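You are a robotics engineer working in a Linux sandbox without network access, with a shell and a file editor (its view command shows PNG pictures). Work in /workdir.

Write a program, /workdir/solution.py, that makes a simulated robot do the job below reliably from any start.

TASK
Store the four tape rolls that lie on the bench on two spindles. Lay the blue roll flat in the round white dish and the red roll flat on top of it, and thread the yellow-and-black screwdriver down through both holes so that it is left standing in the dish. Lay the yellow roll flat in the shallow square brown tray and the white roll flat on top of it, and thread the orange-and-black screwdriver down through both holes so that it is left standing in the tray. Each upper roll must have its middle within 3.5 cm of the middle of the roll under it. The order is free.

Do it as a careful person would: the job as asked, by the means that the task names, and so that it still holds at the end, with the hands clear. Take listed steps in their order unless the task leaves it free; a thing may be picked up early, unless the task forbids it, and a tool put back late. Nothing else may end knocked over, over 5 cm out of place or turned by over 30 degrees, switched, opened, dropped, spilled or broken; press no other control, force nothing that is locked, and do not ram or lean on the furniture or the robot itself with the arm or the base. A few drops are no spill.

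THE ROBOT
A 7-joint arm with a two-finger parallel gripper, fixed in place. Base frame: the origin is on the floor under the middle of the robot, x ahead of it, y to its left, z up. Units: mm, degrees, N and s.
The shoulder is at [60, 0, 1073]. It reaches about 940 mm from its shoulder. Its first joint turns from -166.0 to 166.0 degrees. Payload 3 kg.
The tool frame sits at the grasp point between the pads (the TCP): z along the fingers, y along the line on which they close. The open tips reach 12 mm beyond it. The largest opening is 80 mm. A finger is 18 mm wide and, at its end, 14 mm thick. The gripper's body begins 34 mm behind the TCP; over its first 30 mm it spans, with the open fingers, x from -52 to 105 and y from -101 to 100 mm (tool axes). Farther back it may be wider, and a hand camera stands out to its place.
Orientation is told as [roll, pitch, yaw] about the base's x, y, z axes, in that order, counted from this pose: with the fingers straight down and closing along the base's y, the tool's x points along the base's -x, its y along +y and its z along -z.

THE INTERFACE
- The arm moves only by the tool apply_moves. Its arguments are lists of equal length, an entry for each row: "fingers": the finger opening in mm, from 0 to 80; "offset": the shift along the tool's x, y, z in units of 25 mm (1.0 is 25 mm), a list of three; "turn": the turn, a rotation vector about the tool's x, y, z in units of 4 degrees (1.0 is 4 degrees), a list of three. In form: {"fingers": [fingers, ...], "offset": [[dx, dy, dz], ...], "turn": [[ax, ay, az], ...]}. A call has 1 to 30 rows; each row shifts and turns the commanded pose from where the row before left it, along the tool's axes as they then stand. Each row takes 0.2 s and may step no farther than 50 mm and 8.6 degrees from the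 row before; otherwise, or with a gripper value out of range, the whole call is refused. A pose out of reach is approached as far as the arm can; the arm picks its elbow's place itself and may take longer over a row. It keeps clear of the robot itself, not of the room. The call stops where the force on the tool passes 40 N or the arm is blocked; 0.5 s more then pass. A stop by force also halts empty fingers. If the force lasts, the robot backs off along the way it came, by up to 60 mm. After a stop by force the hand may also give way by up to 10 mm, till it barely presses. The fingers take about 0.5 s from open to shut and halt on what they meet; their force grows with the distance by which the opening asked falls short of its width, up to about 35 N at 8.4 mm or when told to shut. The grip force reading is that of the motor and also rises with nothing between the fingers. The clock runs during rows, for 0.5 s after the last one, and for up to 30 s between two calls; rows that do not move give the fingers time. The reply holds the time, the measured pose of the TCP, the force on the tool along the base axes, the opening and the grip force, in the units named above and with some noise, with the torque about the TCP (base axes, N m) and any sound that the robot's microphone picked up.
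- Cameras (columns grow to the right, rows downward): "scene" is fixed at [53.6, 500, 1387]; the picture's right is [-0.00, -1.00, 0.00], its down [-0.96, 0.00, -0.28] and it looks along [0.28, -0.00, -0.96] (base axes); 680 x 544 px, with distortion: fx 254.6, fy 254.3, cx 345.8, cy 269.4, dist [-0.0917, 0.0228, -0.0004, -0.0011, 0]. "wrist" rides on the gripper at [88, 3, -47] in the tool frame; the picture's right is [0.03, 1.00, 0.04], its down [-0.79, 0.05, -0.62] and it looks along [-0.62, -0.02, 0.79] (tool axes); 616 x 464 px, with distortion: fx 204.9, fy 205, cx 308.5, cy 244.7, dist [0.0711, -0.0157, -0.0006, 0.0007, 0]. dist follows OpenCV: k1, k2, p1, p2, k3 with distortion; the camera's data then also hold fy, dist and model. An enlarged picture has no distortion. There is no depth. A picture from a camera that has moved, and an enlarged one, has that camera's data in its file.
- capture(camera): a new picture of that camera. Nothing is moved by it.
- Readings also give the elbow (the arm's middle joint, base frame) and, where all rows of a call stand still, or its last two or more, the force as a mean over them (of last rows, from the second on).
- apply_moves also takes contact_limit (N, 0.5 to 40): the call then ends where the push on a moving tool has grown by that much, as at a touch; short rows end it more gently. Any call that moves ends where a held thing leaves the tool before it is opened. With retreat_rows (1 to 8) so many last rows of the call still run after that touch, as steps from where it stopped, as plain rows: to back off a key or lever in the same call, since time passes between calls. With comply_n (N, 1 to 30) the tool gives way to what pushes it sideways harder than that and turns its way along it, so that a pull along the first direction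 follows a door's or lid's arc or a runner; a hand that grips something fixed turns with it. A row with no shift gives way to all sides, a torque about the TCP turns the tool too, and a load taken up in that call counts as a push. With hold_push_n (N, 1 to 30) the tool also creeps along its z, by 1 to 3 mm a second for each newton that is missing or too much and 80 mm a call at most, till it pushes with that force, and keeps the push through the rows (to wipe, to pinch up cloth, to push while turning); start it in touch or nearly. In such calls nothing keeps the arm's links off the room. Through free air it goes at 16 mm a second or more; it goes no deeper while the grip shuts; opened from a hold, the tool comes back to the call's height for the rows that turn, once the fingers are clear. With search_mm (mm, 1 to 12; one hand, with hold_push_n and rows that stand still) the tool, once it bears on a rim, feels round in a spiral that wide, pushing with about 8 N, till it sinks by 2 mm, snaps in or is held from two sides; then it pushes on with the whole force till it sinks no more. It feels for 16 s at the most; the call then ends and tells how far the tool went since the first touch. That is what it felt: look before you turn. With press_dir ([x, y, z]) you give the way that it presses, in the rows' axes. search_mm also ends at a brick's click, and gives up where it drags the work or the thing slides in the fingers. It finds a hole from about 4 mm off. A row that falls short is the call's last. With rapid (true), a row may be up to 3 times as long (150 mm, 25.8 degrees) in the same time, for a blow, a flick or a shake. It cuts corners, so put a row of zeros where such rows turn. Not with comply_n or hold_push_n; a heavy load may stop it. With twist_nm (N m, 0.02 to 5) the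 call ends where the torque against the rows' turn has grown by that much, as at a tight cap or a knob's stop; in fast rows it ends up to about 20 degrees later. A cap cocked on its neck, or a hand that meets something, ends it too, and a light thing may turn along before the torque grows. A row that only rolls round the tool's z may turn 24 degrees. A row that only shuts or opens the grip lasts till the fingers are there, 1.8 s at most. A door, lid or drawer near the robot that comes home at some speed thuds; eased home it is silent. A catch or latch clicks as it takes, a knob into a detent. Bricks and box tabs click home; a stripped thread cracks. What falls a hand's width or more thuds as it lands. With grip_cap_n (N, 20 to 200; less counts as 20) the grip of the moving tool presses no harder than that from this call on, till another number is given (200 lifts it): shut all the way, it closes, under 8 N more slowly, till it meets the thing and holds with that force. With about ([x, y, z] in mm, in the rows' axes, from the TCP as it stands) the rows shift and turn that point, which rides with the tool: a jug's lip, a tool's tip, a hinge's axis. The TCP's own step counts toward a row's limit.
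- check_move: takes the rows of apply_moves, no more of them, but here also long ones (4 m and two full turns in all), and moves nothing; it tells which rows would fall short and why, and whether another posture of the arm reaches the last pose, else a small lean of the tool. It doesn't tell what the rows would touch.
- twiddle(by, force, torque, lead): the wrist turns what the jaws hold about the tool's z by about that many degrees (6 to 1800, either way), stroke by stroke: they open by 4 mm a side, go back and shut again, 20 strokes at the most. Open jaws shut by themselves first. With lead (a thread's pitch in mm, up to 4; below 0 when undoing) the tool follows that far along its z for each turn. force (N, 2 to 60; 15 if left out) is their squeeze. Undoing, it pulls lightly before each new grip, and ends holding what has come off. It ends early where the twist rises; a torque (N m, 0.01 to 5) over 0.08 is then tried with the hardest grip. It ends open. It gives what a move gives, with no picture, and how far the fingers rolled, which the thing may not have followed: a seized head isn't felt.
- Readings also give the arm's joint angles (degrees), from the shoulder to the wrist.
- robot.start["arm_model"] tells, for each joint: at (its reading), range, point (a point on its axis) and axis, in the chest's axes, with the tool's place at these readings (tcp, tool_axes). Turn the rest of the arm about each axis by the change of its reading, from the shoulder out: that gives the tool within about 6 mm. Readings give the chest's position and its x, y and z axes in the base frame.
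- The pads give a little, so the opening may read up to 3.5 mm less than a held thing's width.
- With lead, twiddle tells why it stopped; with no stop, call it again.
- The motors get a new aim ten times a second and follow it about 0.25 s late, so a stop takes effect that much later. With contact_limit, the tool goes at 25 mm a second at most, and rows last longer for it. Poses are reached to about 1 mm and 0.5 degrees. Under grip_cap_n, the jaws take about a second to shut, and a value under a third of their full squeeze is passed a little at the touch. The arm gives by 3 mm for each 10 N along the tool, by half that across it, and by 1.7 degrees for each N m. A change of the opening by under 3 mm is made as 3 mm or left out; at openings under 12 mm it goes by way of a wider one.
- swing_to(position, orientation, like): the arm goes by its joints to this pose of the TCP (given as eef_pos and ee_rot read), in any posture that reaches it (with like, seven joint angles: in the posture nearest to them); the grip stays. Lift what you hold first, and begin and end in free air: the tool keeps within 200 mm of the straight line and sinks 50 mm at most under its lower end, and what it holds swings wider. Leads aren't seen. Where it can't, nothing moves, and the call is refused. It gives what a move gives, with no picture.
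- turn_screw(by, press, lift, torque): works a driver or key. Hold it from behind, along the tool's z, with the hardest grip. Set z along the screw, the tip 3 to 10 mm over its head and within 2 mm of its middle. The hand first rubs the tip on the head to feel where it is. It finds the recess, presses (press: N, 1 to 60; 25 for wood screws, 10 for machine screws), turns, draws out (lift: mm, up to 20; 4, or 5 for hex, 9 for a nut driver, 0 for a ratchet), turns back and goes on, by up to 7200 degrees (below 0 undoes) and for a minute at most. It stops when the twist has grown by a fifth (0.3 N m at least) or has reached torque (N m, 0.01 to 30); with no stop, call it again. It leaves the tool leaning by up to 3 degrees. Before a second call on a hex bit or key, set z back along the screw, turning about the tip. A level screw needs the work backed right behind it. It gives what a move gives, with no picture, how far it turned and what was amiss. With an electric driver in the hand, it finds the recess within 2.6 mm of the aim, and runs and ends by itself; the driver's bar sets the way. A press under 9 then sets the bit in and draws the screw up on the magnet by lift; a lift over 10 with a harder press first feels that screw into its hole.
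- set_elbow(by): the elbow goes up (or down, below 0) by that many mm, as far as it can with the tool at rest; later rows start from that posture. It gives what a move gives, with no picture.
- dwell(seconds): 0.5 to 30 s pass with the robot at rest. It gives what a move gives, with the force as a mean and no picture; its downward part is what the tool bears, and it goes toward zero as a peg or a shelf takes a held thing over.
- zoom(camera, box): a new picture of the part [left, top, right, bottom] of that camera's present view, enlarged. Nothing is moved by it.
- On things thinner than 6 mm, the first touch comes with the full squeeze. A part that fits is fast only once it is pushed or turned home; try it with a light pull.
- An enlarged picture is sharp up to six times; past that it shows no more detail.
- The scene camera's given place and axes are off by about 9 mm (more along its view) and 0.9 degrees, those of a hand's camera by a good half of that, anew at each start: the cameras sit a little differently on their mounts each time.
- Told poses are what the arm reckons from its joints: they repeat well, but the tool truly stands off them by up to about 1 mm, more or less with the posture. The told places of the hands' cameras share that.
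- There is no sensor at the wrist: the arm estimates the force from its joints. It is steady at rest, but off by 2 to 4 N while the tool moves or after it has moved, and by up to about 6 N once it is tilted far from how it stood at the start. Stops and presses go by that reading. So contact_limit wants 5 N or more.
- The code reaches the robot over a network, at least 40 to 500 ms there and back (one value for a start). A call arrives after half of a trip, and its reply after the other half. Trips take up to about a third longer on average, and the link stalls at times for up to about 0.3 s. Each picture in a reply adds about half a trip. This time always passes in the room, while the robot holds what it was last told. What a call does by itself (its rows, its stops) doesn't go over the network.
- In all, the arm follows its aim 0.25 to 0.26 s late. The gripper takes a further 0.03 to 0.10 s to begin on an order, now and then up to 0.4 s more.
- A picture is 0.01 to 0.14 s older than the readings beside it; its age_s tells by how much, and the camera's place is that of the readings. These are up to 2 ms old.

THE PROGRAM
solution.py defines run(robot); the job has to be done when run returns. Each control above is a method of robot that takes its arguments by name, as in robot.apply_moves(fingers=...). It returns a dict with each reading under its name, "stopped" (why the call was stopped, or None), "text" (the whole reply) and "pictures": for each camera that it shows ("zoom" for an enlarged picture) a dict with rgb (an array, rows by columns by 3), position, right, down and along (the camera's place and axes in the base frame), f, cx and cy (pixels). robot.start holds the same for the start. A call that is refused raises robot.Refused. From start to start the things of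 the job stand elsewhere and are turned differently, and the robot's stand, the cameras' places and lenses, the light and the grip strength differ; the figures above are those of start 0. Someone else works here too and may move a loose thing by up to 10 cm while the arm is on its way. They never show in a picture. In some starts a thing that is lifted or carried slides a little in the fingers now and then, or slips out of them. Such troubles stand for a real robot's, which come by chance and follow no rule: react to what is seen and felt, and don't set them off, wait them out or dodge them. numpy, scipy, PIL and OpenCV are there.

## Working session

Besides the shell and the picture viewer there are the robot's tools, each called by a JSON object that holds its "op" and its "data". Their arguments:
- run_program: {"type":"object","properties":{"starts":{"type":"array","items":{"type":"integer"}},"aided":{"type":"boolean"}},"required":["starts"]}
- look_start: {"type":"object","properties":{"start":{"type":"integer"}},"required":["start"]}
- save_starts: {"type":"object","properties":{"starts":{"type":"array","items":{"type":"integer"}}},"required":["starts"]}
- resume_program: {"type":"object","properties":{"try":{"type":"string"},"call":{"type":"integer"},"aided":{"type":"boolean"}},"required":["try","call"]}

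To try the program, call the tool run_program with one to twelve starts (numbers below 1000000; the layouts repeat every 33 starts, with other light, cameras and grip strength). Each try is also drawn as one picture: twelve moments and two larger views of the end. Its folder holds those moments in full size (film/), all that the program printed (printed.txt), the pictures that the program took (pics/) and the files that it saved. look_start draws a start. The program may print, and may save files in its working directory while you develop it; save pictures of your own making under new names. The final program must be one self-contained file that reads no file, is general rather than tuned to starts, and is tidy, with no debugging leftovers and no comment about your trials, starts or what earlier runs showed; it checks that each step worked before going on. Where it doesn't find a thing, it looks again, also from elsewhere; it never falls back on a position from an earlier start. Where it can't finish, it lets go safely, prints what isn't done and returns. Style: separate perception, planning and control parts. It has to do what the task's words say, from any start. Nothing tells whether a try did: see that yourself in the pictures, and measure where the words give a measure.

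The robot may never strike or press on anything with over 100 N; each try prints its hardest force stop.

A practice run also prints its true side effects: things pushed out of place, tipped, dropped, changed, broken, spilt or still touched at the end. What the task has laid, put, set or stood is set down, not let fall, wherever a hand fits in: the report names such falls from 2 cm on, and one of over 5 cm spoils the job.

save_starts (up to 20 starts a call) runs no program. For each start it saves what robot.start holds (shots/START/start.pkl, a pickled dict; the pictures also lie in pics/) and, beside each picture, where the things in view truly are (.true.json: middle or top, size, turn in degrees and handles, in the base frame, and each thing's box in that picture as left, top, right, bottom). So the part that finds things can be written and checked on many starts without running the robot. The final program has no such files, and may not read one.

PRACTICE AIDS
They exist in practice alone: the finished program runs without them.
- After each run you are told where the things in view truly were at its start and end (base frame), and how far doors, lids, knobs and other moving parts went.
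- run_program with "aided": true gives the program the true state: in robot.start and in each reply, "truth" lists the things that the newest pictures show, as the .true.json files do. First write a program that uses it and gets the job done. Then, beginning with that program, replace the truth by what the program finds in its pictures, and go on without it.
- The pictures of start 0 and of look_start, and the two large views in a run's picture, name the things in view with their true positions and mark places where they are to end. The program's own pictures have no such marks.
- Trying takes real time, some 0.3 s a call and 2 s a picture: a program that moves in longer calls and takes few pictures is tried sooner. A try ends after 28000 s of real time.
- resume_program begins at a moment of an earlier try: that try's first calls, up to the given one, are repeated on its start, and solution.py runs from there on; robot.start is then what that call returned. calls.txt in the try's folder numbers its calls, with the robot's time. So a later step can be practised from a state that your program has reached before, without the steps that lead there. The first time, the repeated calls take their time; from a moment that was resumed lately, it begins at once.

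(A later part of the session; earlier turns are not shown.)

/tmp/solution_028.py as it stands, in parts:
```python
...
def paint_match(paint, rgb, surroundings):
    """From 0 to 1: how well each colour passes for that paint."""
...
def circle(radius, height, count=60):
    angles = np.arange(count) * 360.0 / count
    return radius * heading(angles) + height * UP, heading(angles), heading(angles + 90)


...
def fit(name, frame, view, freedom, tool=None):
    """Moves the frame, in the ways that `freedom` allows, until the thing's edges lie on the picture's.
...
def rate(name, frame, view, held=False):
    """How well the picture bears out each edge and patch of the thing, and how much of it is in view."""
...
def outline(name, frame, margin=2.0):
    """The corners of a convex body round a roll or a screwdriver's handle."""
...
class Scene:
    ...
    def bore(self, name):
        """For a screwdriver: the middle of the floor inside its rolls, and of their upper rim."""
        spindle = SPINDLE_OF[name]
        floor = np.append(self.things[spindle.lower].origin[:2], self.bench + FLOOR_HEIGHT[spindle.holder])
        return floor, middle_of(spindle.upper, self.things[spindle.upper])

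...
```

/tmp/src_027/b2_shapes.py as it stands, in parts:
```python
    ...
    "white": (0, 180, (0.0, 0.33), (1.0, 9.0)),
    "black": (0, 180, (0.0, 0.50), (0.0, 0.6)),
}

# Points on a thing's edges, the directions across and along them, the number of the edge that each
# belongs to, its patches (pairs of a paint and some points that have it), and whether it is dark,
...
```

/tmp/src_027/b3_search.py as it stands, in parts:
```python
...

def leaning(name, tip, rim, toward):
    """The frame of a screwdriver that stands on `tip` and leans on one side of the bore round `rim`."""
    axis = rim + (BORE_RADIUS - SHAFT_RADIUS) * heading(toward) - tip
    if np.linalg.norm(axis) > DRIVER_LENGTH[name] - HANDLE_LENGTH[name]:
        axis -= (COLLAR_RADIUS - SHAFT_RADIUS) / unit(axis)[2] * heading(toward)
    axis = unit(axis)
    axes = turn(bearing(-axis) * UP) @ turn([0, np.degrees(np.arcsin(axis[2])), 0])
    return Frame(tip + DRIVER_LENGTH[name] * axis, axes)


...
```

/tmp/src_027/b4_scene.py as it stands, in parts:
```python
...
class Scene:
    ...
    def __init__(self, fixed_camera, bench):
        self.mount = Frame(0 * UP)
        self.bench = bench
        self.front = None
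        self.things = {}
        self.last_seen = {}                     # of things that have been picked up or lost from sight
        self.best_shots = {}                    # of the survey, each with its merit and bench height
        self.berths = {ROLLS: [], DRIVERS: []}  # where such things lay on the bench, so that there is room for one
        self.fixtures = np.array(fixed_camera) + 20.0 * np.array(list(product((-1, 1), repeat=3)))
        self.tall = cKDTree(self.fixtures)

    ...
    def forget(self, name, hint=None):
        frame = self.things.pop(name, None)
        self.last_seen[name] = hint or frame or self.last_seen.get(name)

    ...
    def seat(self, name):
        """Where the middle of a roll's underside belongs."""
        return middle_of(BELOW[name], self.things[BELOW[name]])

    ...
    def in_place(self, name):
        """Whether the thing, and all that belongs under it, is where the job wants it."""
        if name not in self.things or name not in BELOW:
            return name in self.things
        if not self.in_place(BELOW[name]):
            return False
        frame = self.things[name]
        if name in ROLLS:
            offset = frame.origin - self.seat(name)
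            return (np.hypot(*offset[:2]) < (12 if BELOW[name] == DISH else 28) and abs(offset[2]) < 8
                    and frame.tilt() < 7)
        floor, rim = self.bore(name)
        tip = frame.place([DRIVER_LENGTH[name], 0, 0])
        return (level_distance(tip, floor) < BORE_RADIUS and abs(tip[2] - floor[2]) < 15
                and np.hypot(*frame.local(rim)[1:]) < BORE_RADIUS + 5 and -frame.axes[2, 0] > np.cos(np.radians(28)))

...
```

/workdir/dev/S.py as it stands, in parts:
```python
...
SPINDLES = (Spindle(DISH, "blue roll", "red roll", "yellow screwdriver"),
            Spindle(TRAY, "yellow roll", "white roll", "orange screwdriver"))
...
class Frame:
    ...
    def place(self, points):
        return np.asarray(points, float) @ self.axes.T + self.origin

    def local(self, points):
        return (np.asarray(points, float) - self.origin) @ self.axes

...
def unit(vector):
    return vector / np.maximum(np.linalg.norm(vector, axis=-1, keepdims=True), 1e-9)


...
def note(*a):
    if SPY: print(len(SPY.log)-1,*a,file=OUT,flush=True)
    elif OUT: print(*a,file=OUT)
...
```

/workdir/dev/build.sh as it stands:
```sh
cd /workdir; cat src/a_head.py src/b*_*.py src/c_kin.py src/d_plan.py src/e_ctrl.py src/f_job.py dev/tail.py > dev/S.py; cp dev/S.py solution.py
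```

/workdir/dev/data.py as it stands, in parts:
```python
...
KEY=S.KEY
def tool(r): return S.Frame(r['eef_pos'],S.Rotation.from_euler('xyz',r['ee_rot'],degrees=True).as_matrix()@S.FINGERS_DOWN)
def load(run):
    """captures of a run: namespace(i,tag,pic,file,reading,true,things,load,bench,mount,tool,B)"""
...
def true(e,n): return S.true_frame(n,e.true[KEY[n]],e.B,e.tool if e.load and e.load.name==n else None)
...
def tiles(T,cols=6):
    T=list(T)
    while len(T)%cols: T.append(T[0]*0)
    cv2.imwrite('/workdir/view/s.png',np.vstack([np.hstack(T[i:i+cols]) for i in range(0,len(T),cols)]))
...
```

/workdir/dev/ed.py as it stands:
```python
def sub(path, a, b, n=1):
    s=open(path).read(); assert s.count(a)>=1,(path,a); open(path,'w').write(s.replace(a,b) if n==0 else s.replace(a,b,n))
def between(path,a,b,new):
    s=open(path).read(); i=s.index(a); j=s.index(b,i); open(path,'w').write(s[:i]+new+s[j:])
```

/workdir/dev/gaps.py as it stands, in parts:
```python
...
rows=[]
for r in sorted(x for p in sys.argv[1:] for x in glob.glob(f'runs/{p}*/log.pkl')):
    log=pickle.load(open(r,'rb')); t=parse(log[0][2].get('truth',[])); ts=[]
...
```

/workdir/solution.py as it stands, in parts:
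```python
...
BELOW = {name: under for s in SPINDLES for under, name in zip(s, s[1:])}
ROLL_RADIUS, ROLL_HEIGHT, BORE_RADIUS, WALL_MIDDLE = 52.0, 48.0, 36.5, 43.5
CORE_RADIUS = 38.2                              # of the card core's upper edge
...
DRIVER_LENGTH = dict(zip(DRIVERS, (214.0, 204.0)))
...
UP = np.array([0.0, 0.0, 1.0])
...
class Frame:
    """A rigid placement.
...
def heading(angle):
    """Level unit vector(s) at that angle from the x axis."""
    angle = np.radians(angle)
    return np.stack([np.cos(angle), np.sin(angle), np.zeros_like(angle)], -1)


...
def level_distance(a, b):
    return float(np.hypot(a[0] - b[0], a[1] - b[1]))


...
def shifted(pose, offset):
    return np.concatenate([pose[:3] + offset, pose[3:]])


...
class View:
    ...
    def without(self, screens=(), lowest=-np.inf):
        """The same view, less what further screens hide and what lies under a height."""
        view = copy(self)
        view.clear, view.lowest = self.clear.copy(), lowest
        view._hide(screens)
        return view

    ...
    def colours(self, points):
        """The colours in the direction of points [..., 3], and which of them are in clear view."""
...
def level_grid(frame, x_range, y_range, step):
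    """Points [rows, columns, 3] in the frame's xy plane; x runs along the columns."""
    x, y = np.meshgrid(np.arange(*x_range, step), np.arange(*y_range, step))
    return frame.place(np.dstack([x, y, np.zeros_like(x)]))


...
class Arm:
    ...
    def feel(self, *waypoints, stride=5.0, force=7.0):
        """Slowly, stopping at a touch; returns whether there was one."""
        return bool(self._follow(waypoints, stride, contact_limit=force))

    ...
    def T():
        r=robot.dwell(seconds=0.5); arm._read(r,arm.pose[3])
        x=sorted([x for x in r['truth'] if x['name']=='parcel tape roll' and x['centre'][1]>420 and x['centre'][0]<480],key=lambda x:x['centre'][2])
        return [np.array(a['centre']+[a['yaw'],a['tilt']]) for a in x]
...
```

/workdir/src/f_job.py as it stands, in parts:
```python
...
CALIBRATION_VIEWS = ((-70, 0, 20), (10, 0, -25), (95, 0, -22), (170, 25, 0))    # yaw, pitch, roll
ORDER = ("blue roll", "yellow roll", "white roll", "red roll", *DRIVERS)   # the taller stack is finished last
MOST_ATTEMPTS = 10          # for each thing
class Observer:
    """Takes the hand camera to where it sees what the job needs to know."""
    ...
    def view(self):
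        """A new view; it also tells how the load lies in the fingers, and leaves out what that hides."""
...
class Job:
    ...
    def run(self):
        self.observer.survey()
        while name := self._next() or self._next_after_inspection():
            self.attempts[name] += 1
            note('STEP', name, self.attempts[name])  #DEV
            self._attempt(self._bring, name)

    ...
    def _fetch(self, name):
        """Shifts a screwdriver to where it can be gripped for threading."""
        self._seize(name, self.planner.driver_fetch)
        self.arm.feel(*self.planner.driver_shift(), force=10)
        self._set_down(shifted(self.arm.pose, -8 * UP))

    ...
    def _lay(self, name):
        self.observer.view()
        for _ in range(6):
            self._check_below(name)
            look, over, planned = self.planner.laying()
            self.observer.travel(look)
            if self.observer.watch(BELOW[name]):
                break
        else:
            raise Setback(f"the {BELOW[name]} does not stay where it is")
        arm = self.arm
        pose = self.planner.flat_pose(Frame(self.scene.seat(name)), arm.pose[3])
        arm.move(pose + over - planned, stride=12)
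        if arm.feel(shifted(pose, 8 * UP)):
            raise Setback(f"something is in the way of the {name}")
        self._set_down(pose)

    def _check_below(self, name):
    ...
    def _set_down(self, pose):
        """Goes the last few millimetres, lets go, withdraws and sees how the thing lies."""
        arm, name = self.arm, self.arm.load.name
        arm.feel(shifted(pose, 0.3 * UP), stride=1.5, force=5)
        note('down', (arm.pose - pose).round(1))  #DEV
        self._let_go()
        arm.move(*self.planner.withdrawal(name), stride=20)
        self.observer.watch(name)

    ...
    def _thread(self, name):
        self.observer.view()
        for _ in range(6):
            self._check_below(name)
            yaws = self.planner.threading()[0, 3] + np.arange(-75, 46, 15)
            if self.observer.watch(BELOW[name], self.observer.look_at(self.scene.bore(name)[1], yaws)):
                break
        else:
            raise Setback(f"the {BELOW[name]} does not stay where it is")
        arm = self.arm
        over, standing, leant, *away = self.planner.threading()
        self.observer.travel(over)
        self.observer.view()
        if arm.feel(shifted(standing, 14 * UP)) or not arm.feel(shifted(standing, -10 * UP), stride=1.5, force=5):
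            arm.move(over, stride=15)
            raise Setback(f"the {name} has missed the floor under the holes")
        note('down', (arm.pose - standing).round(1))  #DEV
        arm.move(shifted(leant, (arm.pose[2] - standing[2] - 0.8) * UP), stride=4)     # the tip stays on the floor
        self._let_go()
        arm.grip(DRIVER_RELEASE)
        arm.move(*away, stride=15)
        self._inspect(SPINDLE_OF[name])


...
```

```bash
cd /workdir && cp /tmp/solution_028.py solution.py; python - <<'EOF'
import numpy as np
a=np.loadtxt('runs/036_start204/cyc.txt')
for g in np.unique(a[:,1]):
    b=a[a[:,1]==g]; m=np.hypot(b[:,4],b[:,5]); o=np.hypot(b[:,7],b[:,8])
    print(g,len(b),'gap',b[:,2].mean().round(1),'touch',b[:,3].mean().round(2),'lower moved',np.sort(m)[-6:].round(0),'offset',np.sort(o)[-6:].round(0))
EOF
```

```text
-2.5 30 gap -0.1 touch 0.83 lower moved [ 0.  0.  0.  1. 22. 44.] offset [ 2.  2.  2.  4. 23. 46.]
-1.0 30 gap 0.3 touch 0.23 lower moved [0. 0. 0. 0. 0. 1.] offset [1. 2. 2. 2. 3. 3.]
0.3 30 gap 0.4 touch 0.07 lower moved [0. 0. 0. 0. 0. 0.] offset [2. 2. 2. 2. 2. 3.]
2.0 30 gap 2.1 touch 0.0 lower moved [0. 0. 0. 0. 0. 1.] offset [2. 2. 2. 3. 3. 4.]
3.0 30 gap 3.0 touch 0.0 lower moved [0. 0. 0. 0. 0. 0.] offset [2. 2. 2. 3. 3. 3.]
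4.5 30 gap 4.5 touch 0.0 lower moved [0. 0. 0. 0. 1. 1.] offset [3. 4. 4. 4. 5. 6.]
7.0 30 gap 7.1 touch 0.0 lower moved [1. 1. 1. 1. 1. 1.] offset [ 4.  5.  5.  5.  6. 11.]
```

```bash
cd /workdir && cat > /tmp/e.py <<'EOF'
from ed import *
sub('src/f_job.py', "        arm.feel(shifted(pose, 0.3 * UP), stride=1.5, force=5)\n", "        arm.feel(pose, stride=1.5, force=5)\n")
sub('src/f_job.py', """        self._set_down(pose)
""", """        self._set_down(shifted(pose, 3 * UP))       # pressing could squeeze a roll underneath out sideways
""")
sub('src/b3_search.py', "def leaning(name, tip", '''def search_under(name, view, upper):
    """Where a roll lies under the one at `upper`, by the paint that shows round that one and in its bore.

    Returns places [n, 3] for its upper face, and how much area (mm²) speaks for each.
    """
    step, margin, eye = 2.0, 30, view.camera.origin
    grid = level_grid(Frame(upper.origin), (-160, 161), (-160, 161), step)
    sight_lines = (eye - grid) / (eye[2] - upper.origin[2])

    def radii(height):
        points = grid + np.linspace(0, height, 12)[:, None, None, None] * sight_lines
        return np.linalg.norm((points - upper.origin)[..., :2], axis=-1)

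    above, below = radii(ROLL_HEIGHT), radii(-ROLL_HEIGHT)
    hidden = ((above > BORE_RADIUS - 2) & (above < ROLL_RADIUS + 2)).any(0)
    painted = (below[0] > CORE_RADIUS) & (below < ROLL_RADIUS).any(0)
    rgb, clear = view.colours(grid)
    evidence = (paint_match(name.split()[0], rgb, 0.0) - 0.5) * (clear & ~hidden) * step ** 2
    inner = slice(margin, -margin)
    support = cv2.matchTemplate(np.float32(evidence), np.float32(painted[inner, inner]), cv2.TM_CCORR)
    search_under.last = rgb, evidence, painted  #DEV
    first = (len(grid) - len(support)) // 2
    return grid[first:-first, first:-first].reshape(-1, 3), support.ravel()


def leaning(name, tip''')
EOF
dev/py /tmp/e.py; sed -i 's/paint_match(name.split()\[0\], rgb, 0.0)/paint_match(name.split()[0], rgb, rgb.max(2))/' src/b3_search.py; sh dev/build.sh; cp /tmp/solution_028.py solution.py
cat > dev/t_under.py <<'EOF'
from data import *
rows=[];T=[]
for run in sorted(x[:-8] for p in sys.argv[1:] for x in glob.glob(f'runs/{p}*/log.pkl')):
    for e in load(run):
        for s in S.SPINDLES:
            if not all(n in e.things for n in s[:3]) or not all(KEY[n] in e.true for n in s[1:3]): continue
            up,lo=e.things[s.upper],e.things[s.lower]
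            if S.level_distance(up.origin,lo.origin)>60 or up.origin[2]<lo.origin[2]+30: continue
            if not (e.tag.endswith('_set_down') or e.tag.endswith('_inspect') or e.tag.endswith('_thread')): continue
            v=view(e); r=S.rate(s.upper,S.fit(s.upper,up,v,S.SLIDE_AND_SPIN),v)
            d=v.camera.origin-up.origin
            if r.seen<.5 or r.score<.3 or np.linalg.norm(d)>430 or d[2]<100: continue
            if e.load: v=v.without([S.outline(e.load.name,e.tool@e.load.frame)])
            if s.driver in e.things: v=v.without([S.outline(s.driver,e.things[s.driver])])
            t=true(e,s.lower).origin
            if S.level_distance(t,up.origin)>70: t=lo.origin
            P,sc=S.search_under(s.lower,v,r.frame); b=sc.argmax(); k=np.hypot(*(P-t).T[:2]).argmin(); c=np.hypot(*(P-r.frame.origin).T[:2]).argmin()
            rgb,ev,pt=S.search_under.last
            im=np.hstack([rgb[...,::-1],np.repeat((ev*60+128)[...,None],3,2)]).clip(0,255).astype(np.uint8).copy()
            cv2.circle(im,tuple(((P[b]-r.frame.origin)[:2]/2+80).astype(int).tolist()),26,(255,0,255),1)
            cv2.putText(im,'%s %d %.0f g%.0f'%(run[5:],e.i,S.level_distance(P[b],t),sc[b]-sc[k]),(2,12),0,.4,(255,255,255))
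            rows.append((s.lower,e.tag.split('/')[-1],S.level_distance(P[b],t),sc[b]-sc[k],sc[b],S.level_distance(t,r.frame.origin),sc[b]-sc[c],im))
for n in('blue roll','yellow roll'):
    for tag in('_set_down','_thread','_inspect'):
        a=np.array([r[2:5] for r in rows if r[:2]==(n,tag)])
        if len(a): print(n,tag,len(a),*[np.percentile(a[:,k],[0,50,90,97,100]).round() for k in range(3)])
for r in rows:
    if r[5]>12: print(r[0],r[1],'err %.0f gain over true %.0f best %.0f offset %.0f gain over centred %.0f'%r[2:7])
tiles([r[-1] for r in sorted(rows,key=lambda r:-r[3])[:30]],5)
EOF
time dev/py dev/t_under.py 023 024 026 029
```

```text
blue roll _set_down 31 [ 0.  6. 12. 18. 23.] [  0.  78. 188. 198. 264.] [ -0.  31. 153. 163. 186.]
blue roll _thread 41 [ 0.  3. 16. 54. 81.] [  0.  42. 124. 155. 173.] [  -0.  372.  503.  575. 1126.]
blue roll _inspect 151 [ 0.  2.  8. 17. 39.] [  0.  64. 194. 347. 789.] [  -0.  454.  831. 1055. 1146.]
yellow roll _set_down 37 [ 0. 65. 85. 85. 85.] [   0.  510. 1296. 1406. 2521.] [  -0.  779. 1558. 1946. 2076.]
yellow roll _thread 58 [ 0. 68. 85. 85. 86.] [   0.  527. 1341. 1352. 1493.] [  -0.  842. 1898. 1910. 2087.]
yellow roll _inspect 137 [ 0. 67. 84. 86. 87.] [   0.  359. 1155. 1256. 1755.] [  -0.  852. 1610. 2075. 2661.]
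real	0m29.190s
user	0m26.845s
sys	0m1.666s
```

View /workdir/view/s.png

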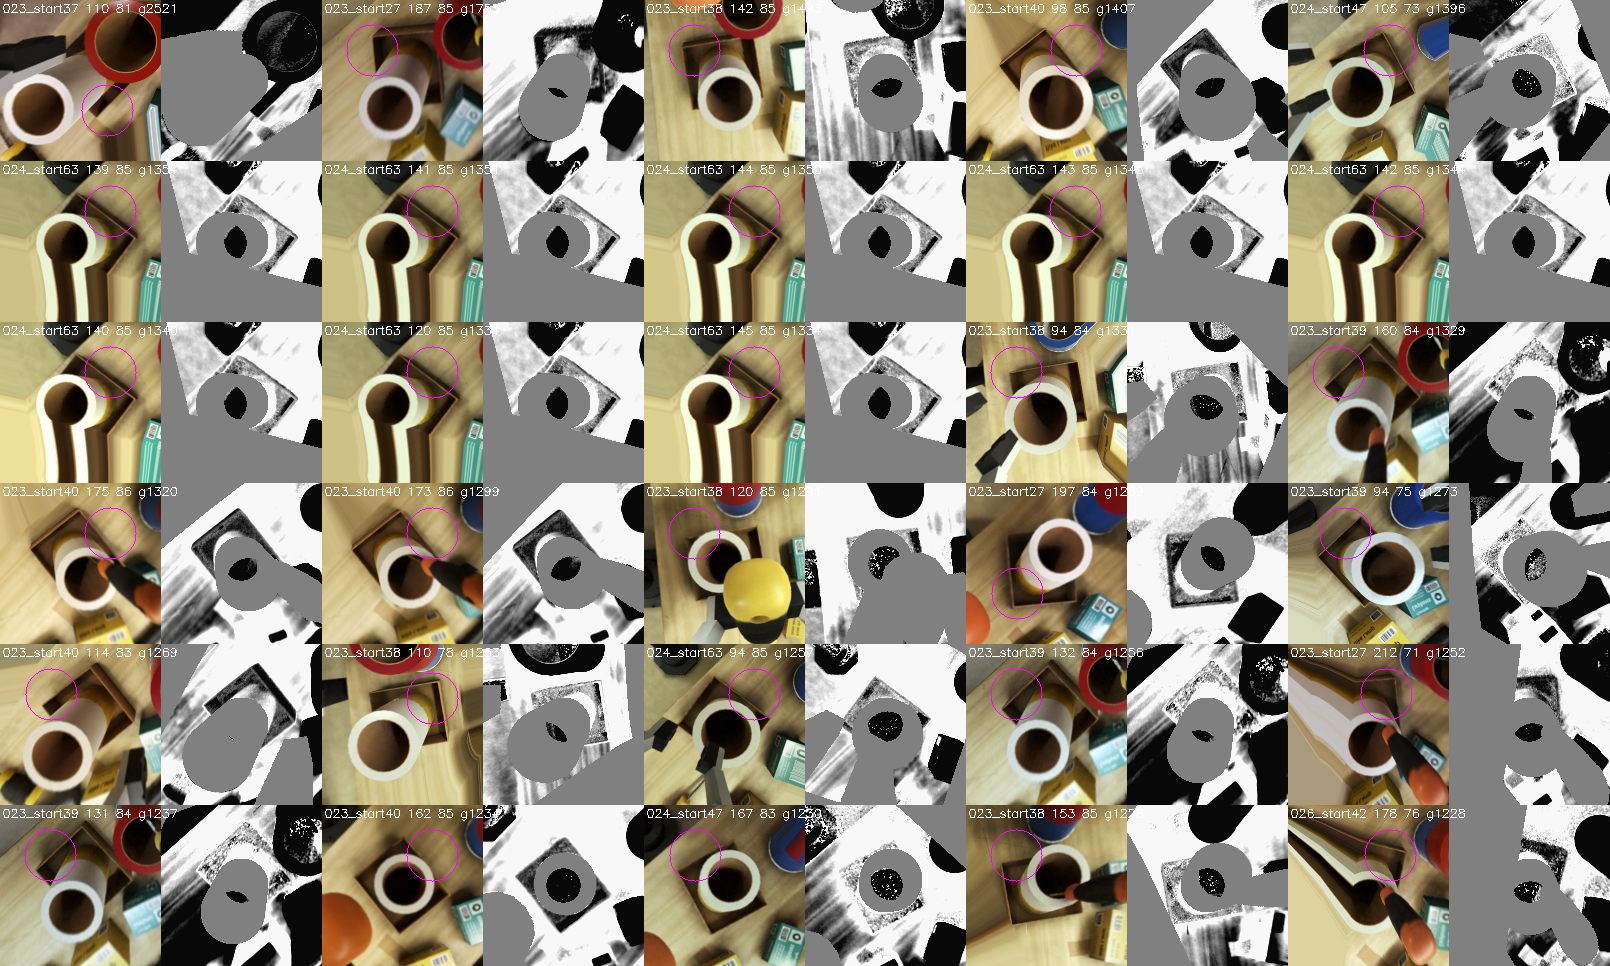

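```bash
cd /workdir && cat > dev/t_chroma.py <<'EOF'
from data import *
D={k:[] for k in('face','wall','floor','bench','card')}
def feat(rgb):
    h=cv2.cvtColor(np.float32(rgb).reshape(1,-1,3),cv2.COLOR_RGB2HSV)[0]; return h
for run in sorted(x[:-8] for p in sys.argv[1:] for x in glob.glob(f'runs/{p}*/log.pkl')):
    ref=None; s=S.SPINDLES[1]
    for e in load(run):
        if not all(n in e.things for n in s[:2]): continue
        lo=e.things[s.lower]
        if S.level_distance(lo.origin,e.things[s.holder].origin)>30: continue
        if not (e.tag.endswith('_set_down') or e.tag.endswith('_inspect') or e.tag.endswith('_thread') or e.tag.endswith('_lay')): continue
        v=view(e); eye=lo.local(v.camera.origin)
        if np.linalg.norm(eye)>400: continue
        if e.load: v=v.without([S.outline(e.load.name,e.tool@e.load.frame)])
        stacked=s.upper in e.things and S.level_distance(lo.origin,e.things[s.upper].origin)<30
        def col(p):
            rgb,c=v.colours(lo.place(p)); return feat(rgb[c]) if c.any() else np.zeros((0,3))
        if not stacked:
            f=col(S.circle(45,48)[0])
            if len(f)<20: continue
            if ref is None: ref=np.median(f,0); print(run[5:],ref.round(2),end='; ')
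            else: D['face'].append(f-ref)
        elif ref is not None:
            p,n,_=S.circle(52,24); m=n@S.unit(eye*[1,1,0])>.6
            if np.hypot(*eye[:2])>90: D['wall'].append(col(p[m])-ref)
            D['floor'].append(col(S.circle(62,0)[0][m])-ref)
            D['bench'].append(col(S.circle(110,0)[0][m])-ref)
print()
for k,v in D.items():
    if v: a=np.vstack(v); print(k,len(a),*[np.percentile(a[:,j],[2,10,50,90,98]).round(2) for j in range(3)])
EOF
dev/py dev/t_chroma.py 023 024 026 029
```

```text
023_start20 [ 46.78   0.85 185.23]; 023_start27 [ 46.31   0.83 212.88]; 023_start33 [ 50.08   0.45 231.18]; 023_start34 [ 52.42   0.86 233.38]; 023_start35 [ 54.73   0.51 214.89]; 023_start36 [ 50.72   0.78 167.33]; 023_start37 [ 50.7    0.82 208.66]; 023_start38 [ 52.16   0.68 198.11]; 023_start39 [ 54.64   0.81 184.58]; 023_start40 [ 48.25   0.84 209.1 ]; 024_start107 [ 45.82   0.85 213.58]; 024_start41 [ 48.44   0.78 212.97]; 024_start47 [ 61.4    0.38 219.35]; 024_start49 [ 41.14   0.82 223.13]; 024_start55 [ 46.27   0.77 192.35]; 024_start63 [ 54.48   0.78 197.51]; 024_start73 [ 52.98   0.79 204.65]; 024_start74 [ 51.06   0.79 173.34]; 026_start42 [ 54.1    0.79 206.79]; 026_start43 [ 49.86   0.83 183.15]; 026_start44 [ 44.15   0.91 241.03]; 026_start45 [ 51.63   0.39 211.32]; 026_start46 [ 47.92   0.89 178.35]; 026_start48 [ 47.63   0.89 254.77]; 026_start50 [ 47.25   0.82 193.33]; 026_start51 [ 48.87   0.55 210.56]; 026_start53 [ 48.99   0.8  184.8 ]; 026_start54 [ 49.63   0.75 204.77]; 026_start56 [ 44.     0.78 169.08]; 026_start57 [ 44.97   0.39 211.86]; 029_start204 [ 53.97   0.85 175.06]; 
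face 1427 [-9.25 -6.45 -2.52  0.33  1.27] [-0.36 -0.05  0.02  0.36  0.45] [-81.58 -49.87 -20.48   9.3   24.81]
wall 3248 [-23.67 -18.44 -12.68  -8.05  -6.21] [-0.13 -0.04  0.04  0.39  0.47] [-177.22 -158.33 -125.3   -83.25  -55.67]
floor 3789 [-30.45 -27.1  -22.37 -17.27 -14.01] [-0.39 -0.34 -0.21  0.13  0.24] [-195.12 -173.79 -138.61  -92.08  -46.49]
bench 3734 [-25.91 -21.39 -15.08  -7.6   -1.52] [-0.56 -0.49 -0.37 -0.06  0.05] [-153.86 -103.35  -53.34  -10.82   10.89]
```

```bash
cd /workdir && cat > /tmp/e.py <<'EOF'
from ed import *
between('src/b3_search.py', "def search_under", "def leaning(name, tip", '''def area_in_bore(name, view, upper):
    """How much of the named roll's face shows through the bore of the roll that lies on it at `upper`."""
    step, eye = 2.0, view.camera.origin
    grid = level_grid(upper, (-BORE_RADIUS, BORE_RADIUS), (-BORE_RADIUS, BORE_RADIUS), step)
    rgb, clear = view.colours(grid)
    for points in (grid, grid + (eye - grid) * ROLL_HEIGHT / upper.local(eye)[2]):
        clear &= np.linalg.norm(upper.local(points)[..., :2], axis=-1) < BORE_RADIUS - 3
    area_in_bore.last = rgb, clear  #DEV
    return step ** 2 * np.sum(clear & (paint_match(name.split()[0], cv2.blur(rgb, (3, 3)), 40.0) > 0.9))


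''')
EOF
dev/py /tmp/e.py; sh dev/build.sh; cp /tmp/solution_028.py solution.py
cat > dev/t_under.py <<'EOF'
from data import *
rows=[];T=[]
for run in sorted(x[:-8] for p in sys.argv[1:] for x in glob.glob(f'runs/{p}*/log.pkl')):
    for e in load(run):
        for s in S.SPINDLES:
            if not all(n in e.things for n in s[:3]) or not all(KEY[n] in e.true for n in s[1:3]): continue
            up,lo=e.things[s.upper],e.things[s.lower]
            if S.level_distance(up.origin,lo.origin)>60 or up.origin[2]<lo.origin[2]+30: continue
            if not (e.tag.endswith('_set_down') or e.tag.endswith('_inspect') or e.tag.endswith('_thread')): continue
            v=view(e); r=S.rate(s.upper,S.fit(s.upper,up,v,S.SLIDE_AND_SPIN),v)
            d=v.camera.origin-up.origin
            if r.seen<.5 or r.score<.3 or np.linalg.norm(d)>430 or d[2]<100: continue
            if e.load: v=v.without([S.outline(e.load.name,e.tool@e.load.frame)])
            if s.driver in e.things: v=v.without([S.outline(s.driver,e.things[s.driver])])
            off=S.level_distance(true(e,s.lower).origin,up.origin)
            if off>70: off=0
            a=S.area_in_bore(s.lower,v,r.frame); rgb,cl=S.area_in_bore.last
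            im=cv2.resize((rgb[...,::-1]*2*(.4+.6*cl[...,None])).clip(0,255).astype(np.uint8),(185,185),interpolation=0)
            h=cv2.cvtColor(cv2.blur(rgb,(3,3)),cv2.COLOR_RGB2HSV)[cl]
            cv2.putText(im,'%s %d %s'%(run[5:],e.i,s.lower[0]),(2,12),0,.4,(255,255,255)); cv2.putText(im,'a%.0f/%.0f off%.0f %s'%(a,4*cl.sum(),off,np.percentile(h,80,axis=0)[[0,2]].round() if len(h) else ''),(2,180),0,.35,(255,255,255))
            rows.append((s.lower,e.tag.split('/')[-1],a,4*cl.sum(),off,im))
for n in('blue roll','yellow roll'):
    for tag in('_set_down','_thread','_inspect'):
        a=np.array([r[2:4] for r in rows if r[:2]==(n,tag) and r[4]<12])
        if len(a): print(n,tag,len(a),*[np.percentile(a[:,k],[0,10,50,90,97,100]).round() for k in range(2)])
for r in rows:
    if r[4]>12: print(r[0],r[1],'area %.0f of %.0f offset %.0f'%r[2:5])
tiles([r[-1] for r in sorted(rows,key=lambda r:-r[2]-9999*(r[4]>12))[:32]],8)
EOF
time dev/py dev/t_under.py 023 024 025 026 027 029
```

```text
blue roll _set_down 43 [0. 0. 0. 0. 0. 0.] [1128. 1677. 1940. 2817. 3060. 3172.]
blue roll _thread 54 [0. 0. 0. 0. 0. 4.] [  12. 1402. 1574. 3111. 3214. 3236.]
blue roll _inspect 214 [0. 0. 0. 0. 0. 4.] [   0.  541. 1270. 1846. 2107. 2476.]
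yellow roll _set_down 54 [   0.    0.    0.    0.  456. 1272.] [   0.  675. 1912. 3035. 3183. 3200.]
yellow roll _thread 78 [  0.   0.   0.  85. 178. 556.] [  12.  743. 1576. 2539. 2957. 3512.]
yellow roll _inspect 184 [  0.   0.   0. 110. 317. 884.] [ 304.  632. 1896. 2096. 2162. 2328.]
real	0m23.076s
user	0m22.415s
sys	0m0.469s
```

View /workdir/view/s.png

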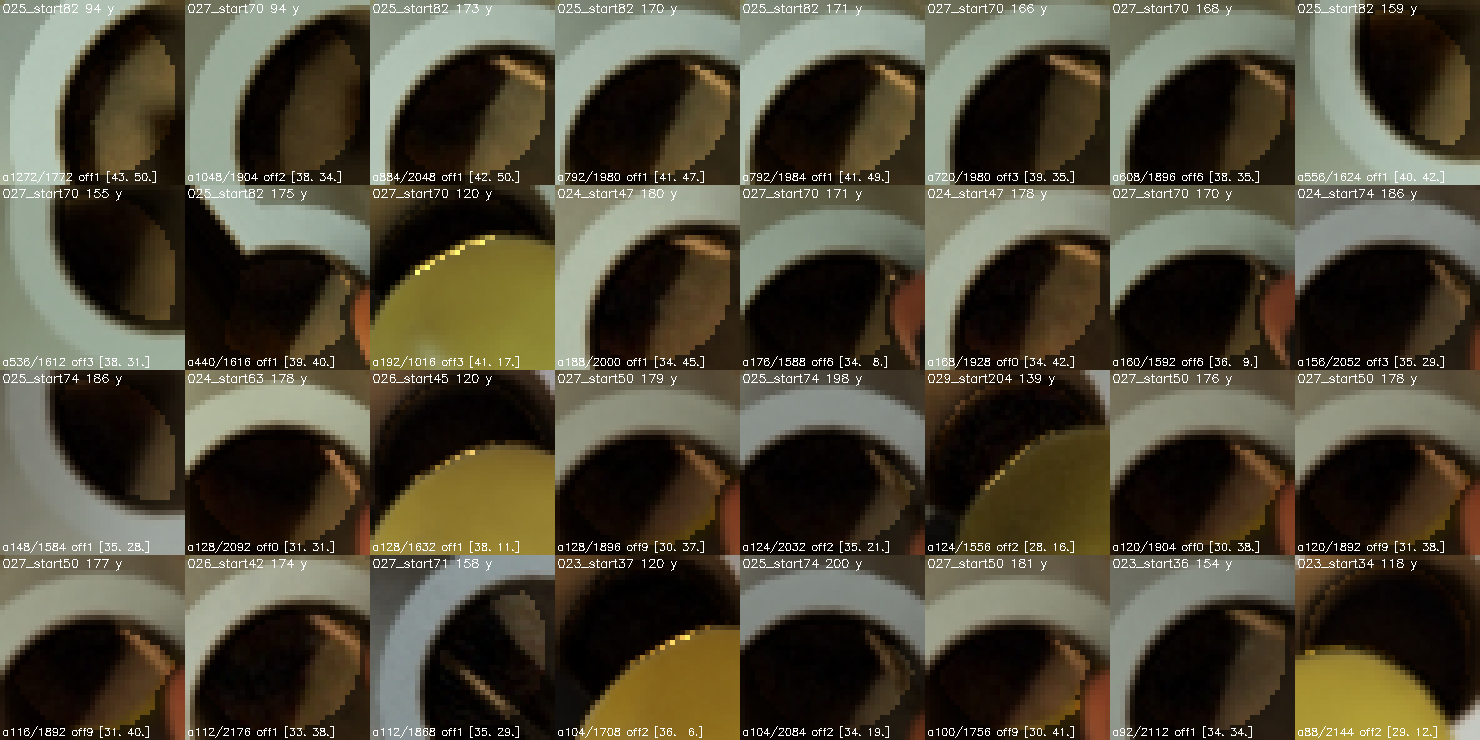

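```bash
cd /workdir && cat > /tmp/e.py <<'EOF'
from ed import *
sub('src/b2_shapes.py', '''    "black": (0, 180, (0.0, 0.50), (0.0, 0.6)),
''', '''    "black": (0, 180, (0.0, 0.50), (0.0, 0.6)),
    "blue in a bore": (222, 35, (0.20, 1.0), (0.2, 9.0)),
    "yellow in a bore": (51, 15, (0.78, 1.0), (0.3, 9.0)),
''')
sub('src/b3_search.py', '''    return step ** 2 * np.sum(clear & (paint_match(name.split()[0], cv2.blur(rgb, (3, 3)), 40.0) > 0.9))
''', '''    painted = paint_match(name.split()[0] + " in a bore", cv2.blur(rgb, (3, 3)), 40.0) > 0.9
    return step ** 2 * np.sum(clear & painted)
''')
sub('src/b4_scene.py', '''        self.best_shots = {} ''', '''        self.off_centre = set()                 # upper rolls whose bore the roll under them partly blocks
        self.best_shots = {} ''')
sub('src/b4_scene.py', '''        frame = self.things.pop(name, None)
''', '''        self.off_centre.discard(name)
        frame = self.things.pop(name, None)
''')
sub('src/b4_scene.py', '''        if not self.in_place(BELOW[name]):
            return False
''', '''        if name in self.off_centre or not self.in_place(BELOW[name]):
            return False
''')
sub('src/f_job.py', '''        if arm.feel(shifted(standing, 14 * UP)) or not arm.feel(shifted(standing, -10 * UP), stride=1.5, force=5):
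''', '''        if arm.feel(shifted(standing, 14 * UP)) or not arm.feel(shifted(standing, -10 * UP), stride=1.5, force=5):
            tip = (arm.frame @ arm.load.frame).place([DRIVER_LENGTH[name], 0, 0])
            if abs(tip[2] - self.scene.seat(BELOW[name])[2]) < 15:
                self.scene.off_centre.add(BELOW[name])
''')
EOF
dev/py /tmp/e.py; sh dev/build.sh; cat > dev/inject.py <<'EOF'

# fault injection: first laying of each upper roll goes off centre, as if the lower one had moved after the last look
_rng=np.random.default_rng(); _done=set(); _watch=Observer.watch
def watch(self,name,view=None):
    r=_watch(self,name,view); L=self.arm.load
    if r and L and L.name in('white roll','red roll') and name==BELOW[L.name] and L.name not in _done:
        _done.add(L.name); d=_rng.uniform(22,42)*heading(_rng.uniform(0,360)); note('INJECT',L.name,d.round())
        for n in(name,BELOW[name])[:1+(name=='blue roll' or np.linalg.norm(d)>25)]: self.scene.things[n]=Frame(d)@self.scene.things[n]
    return r
Observer.watch=watch
EOF
cat dev/inject.py >> solution.py
```

```text
(no output)
```

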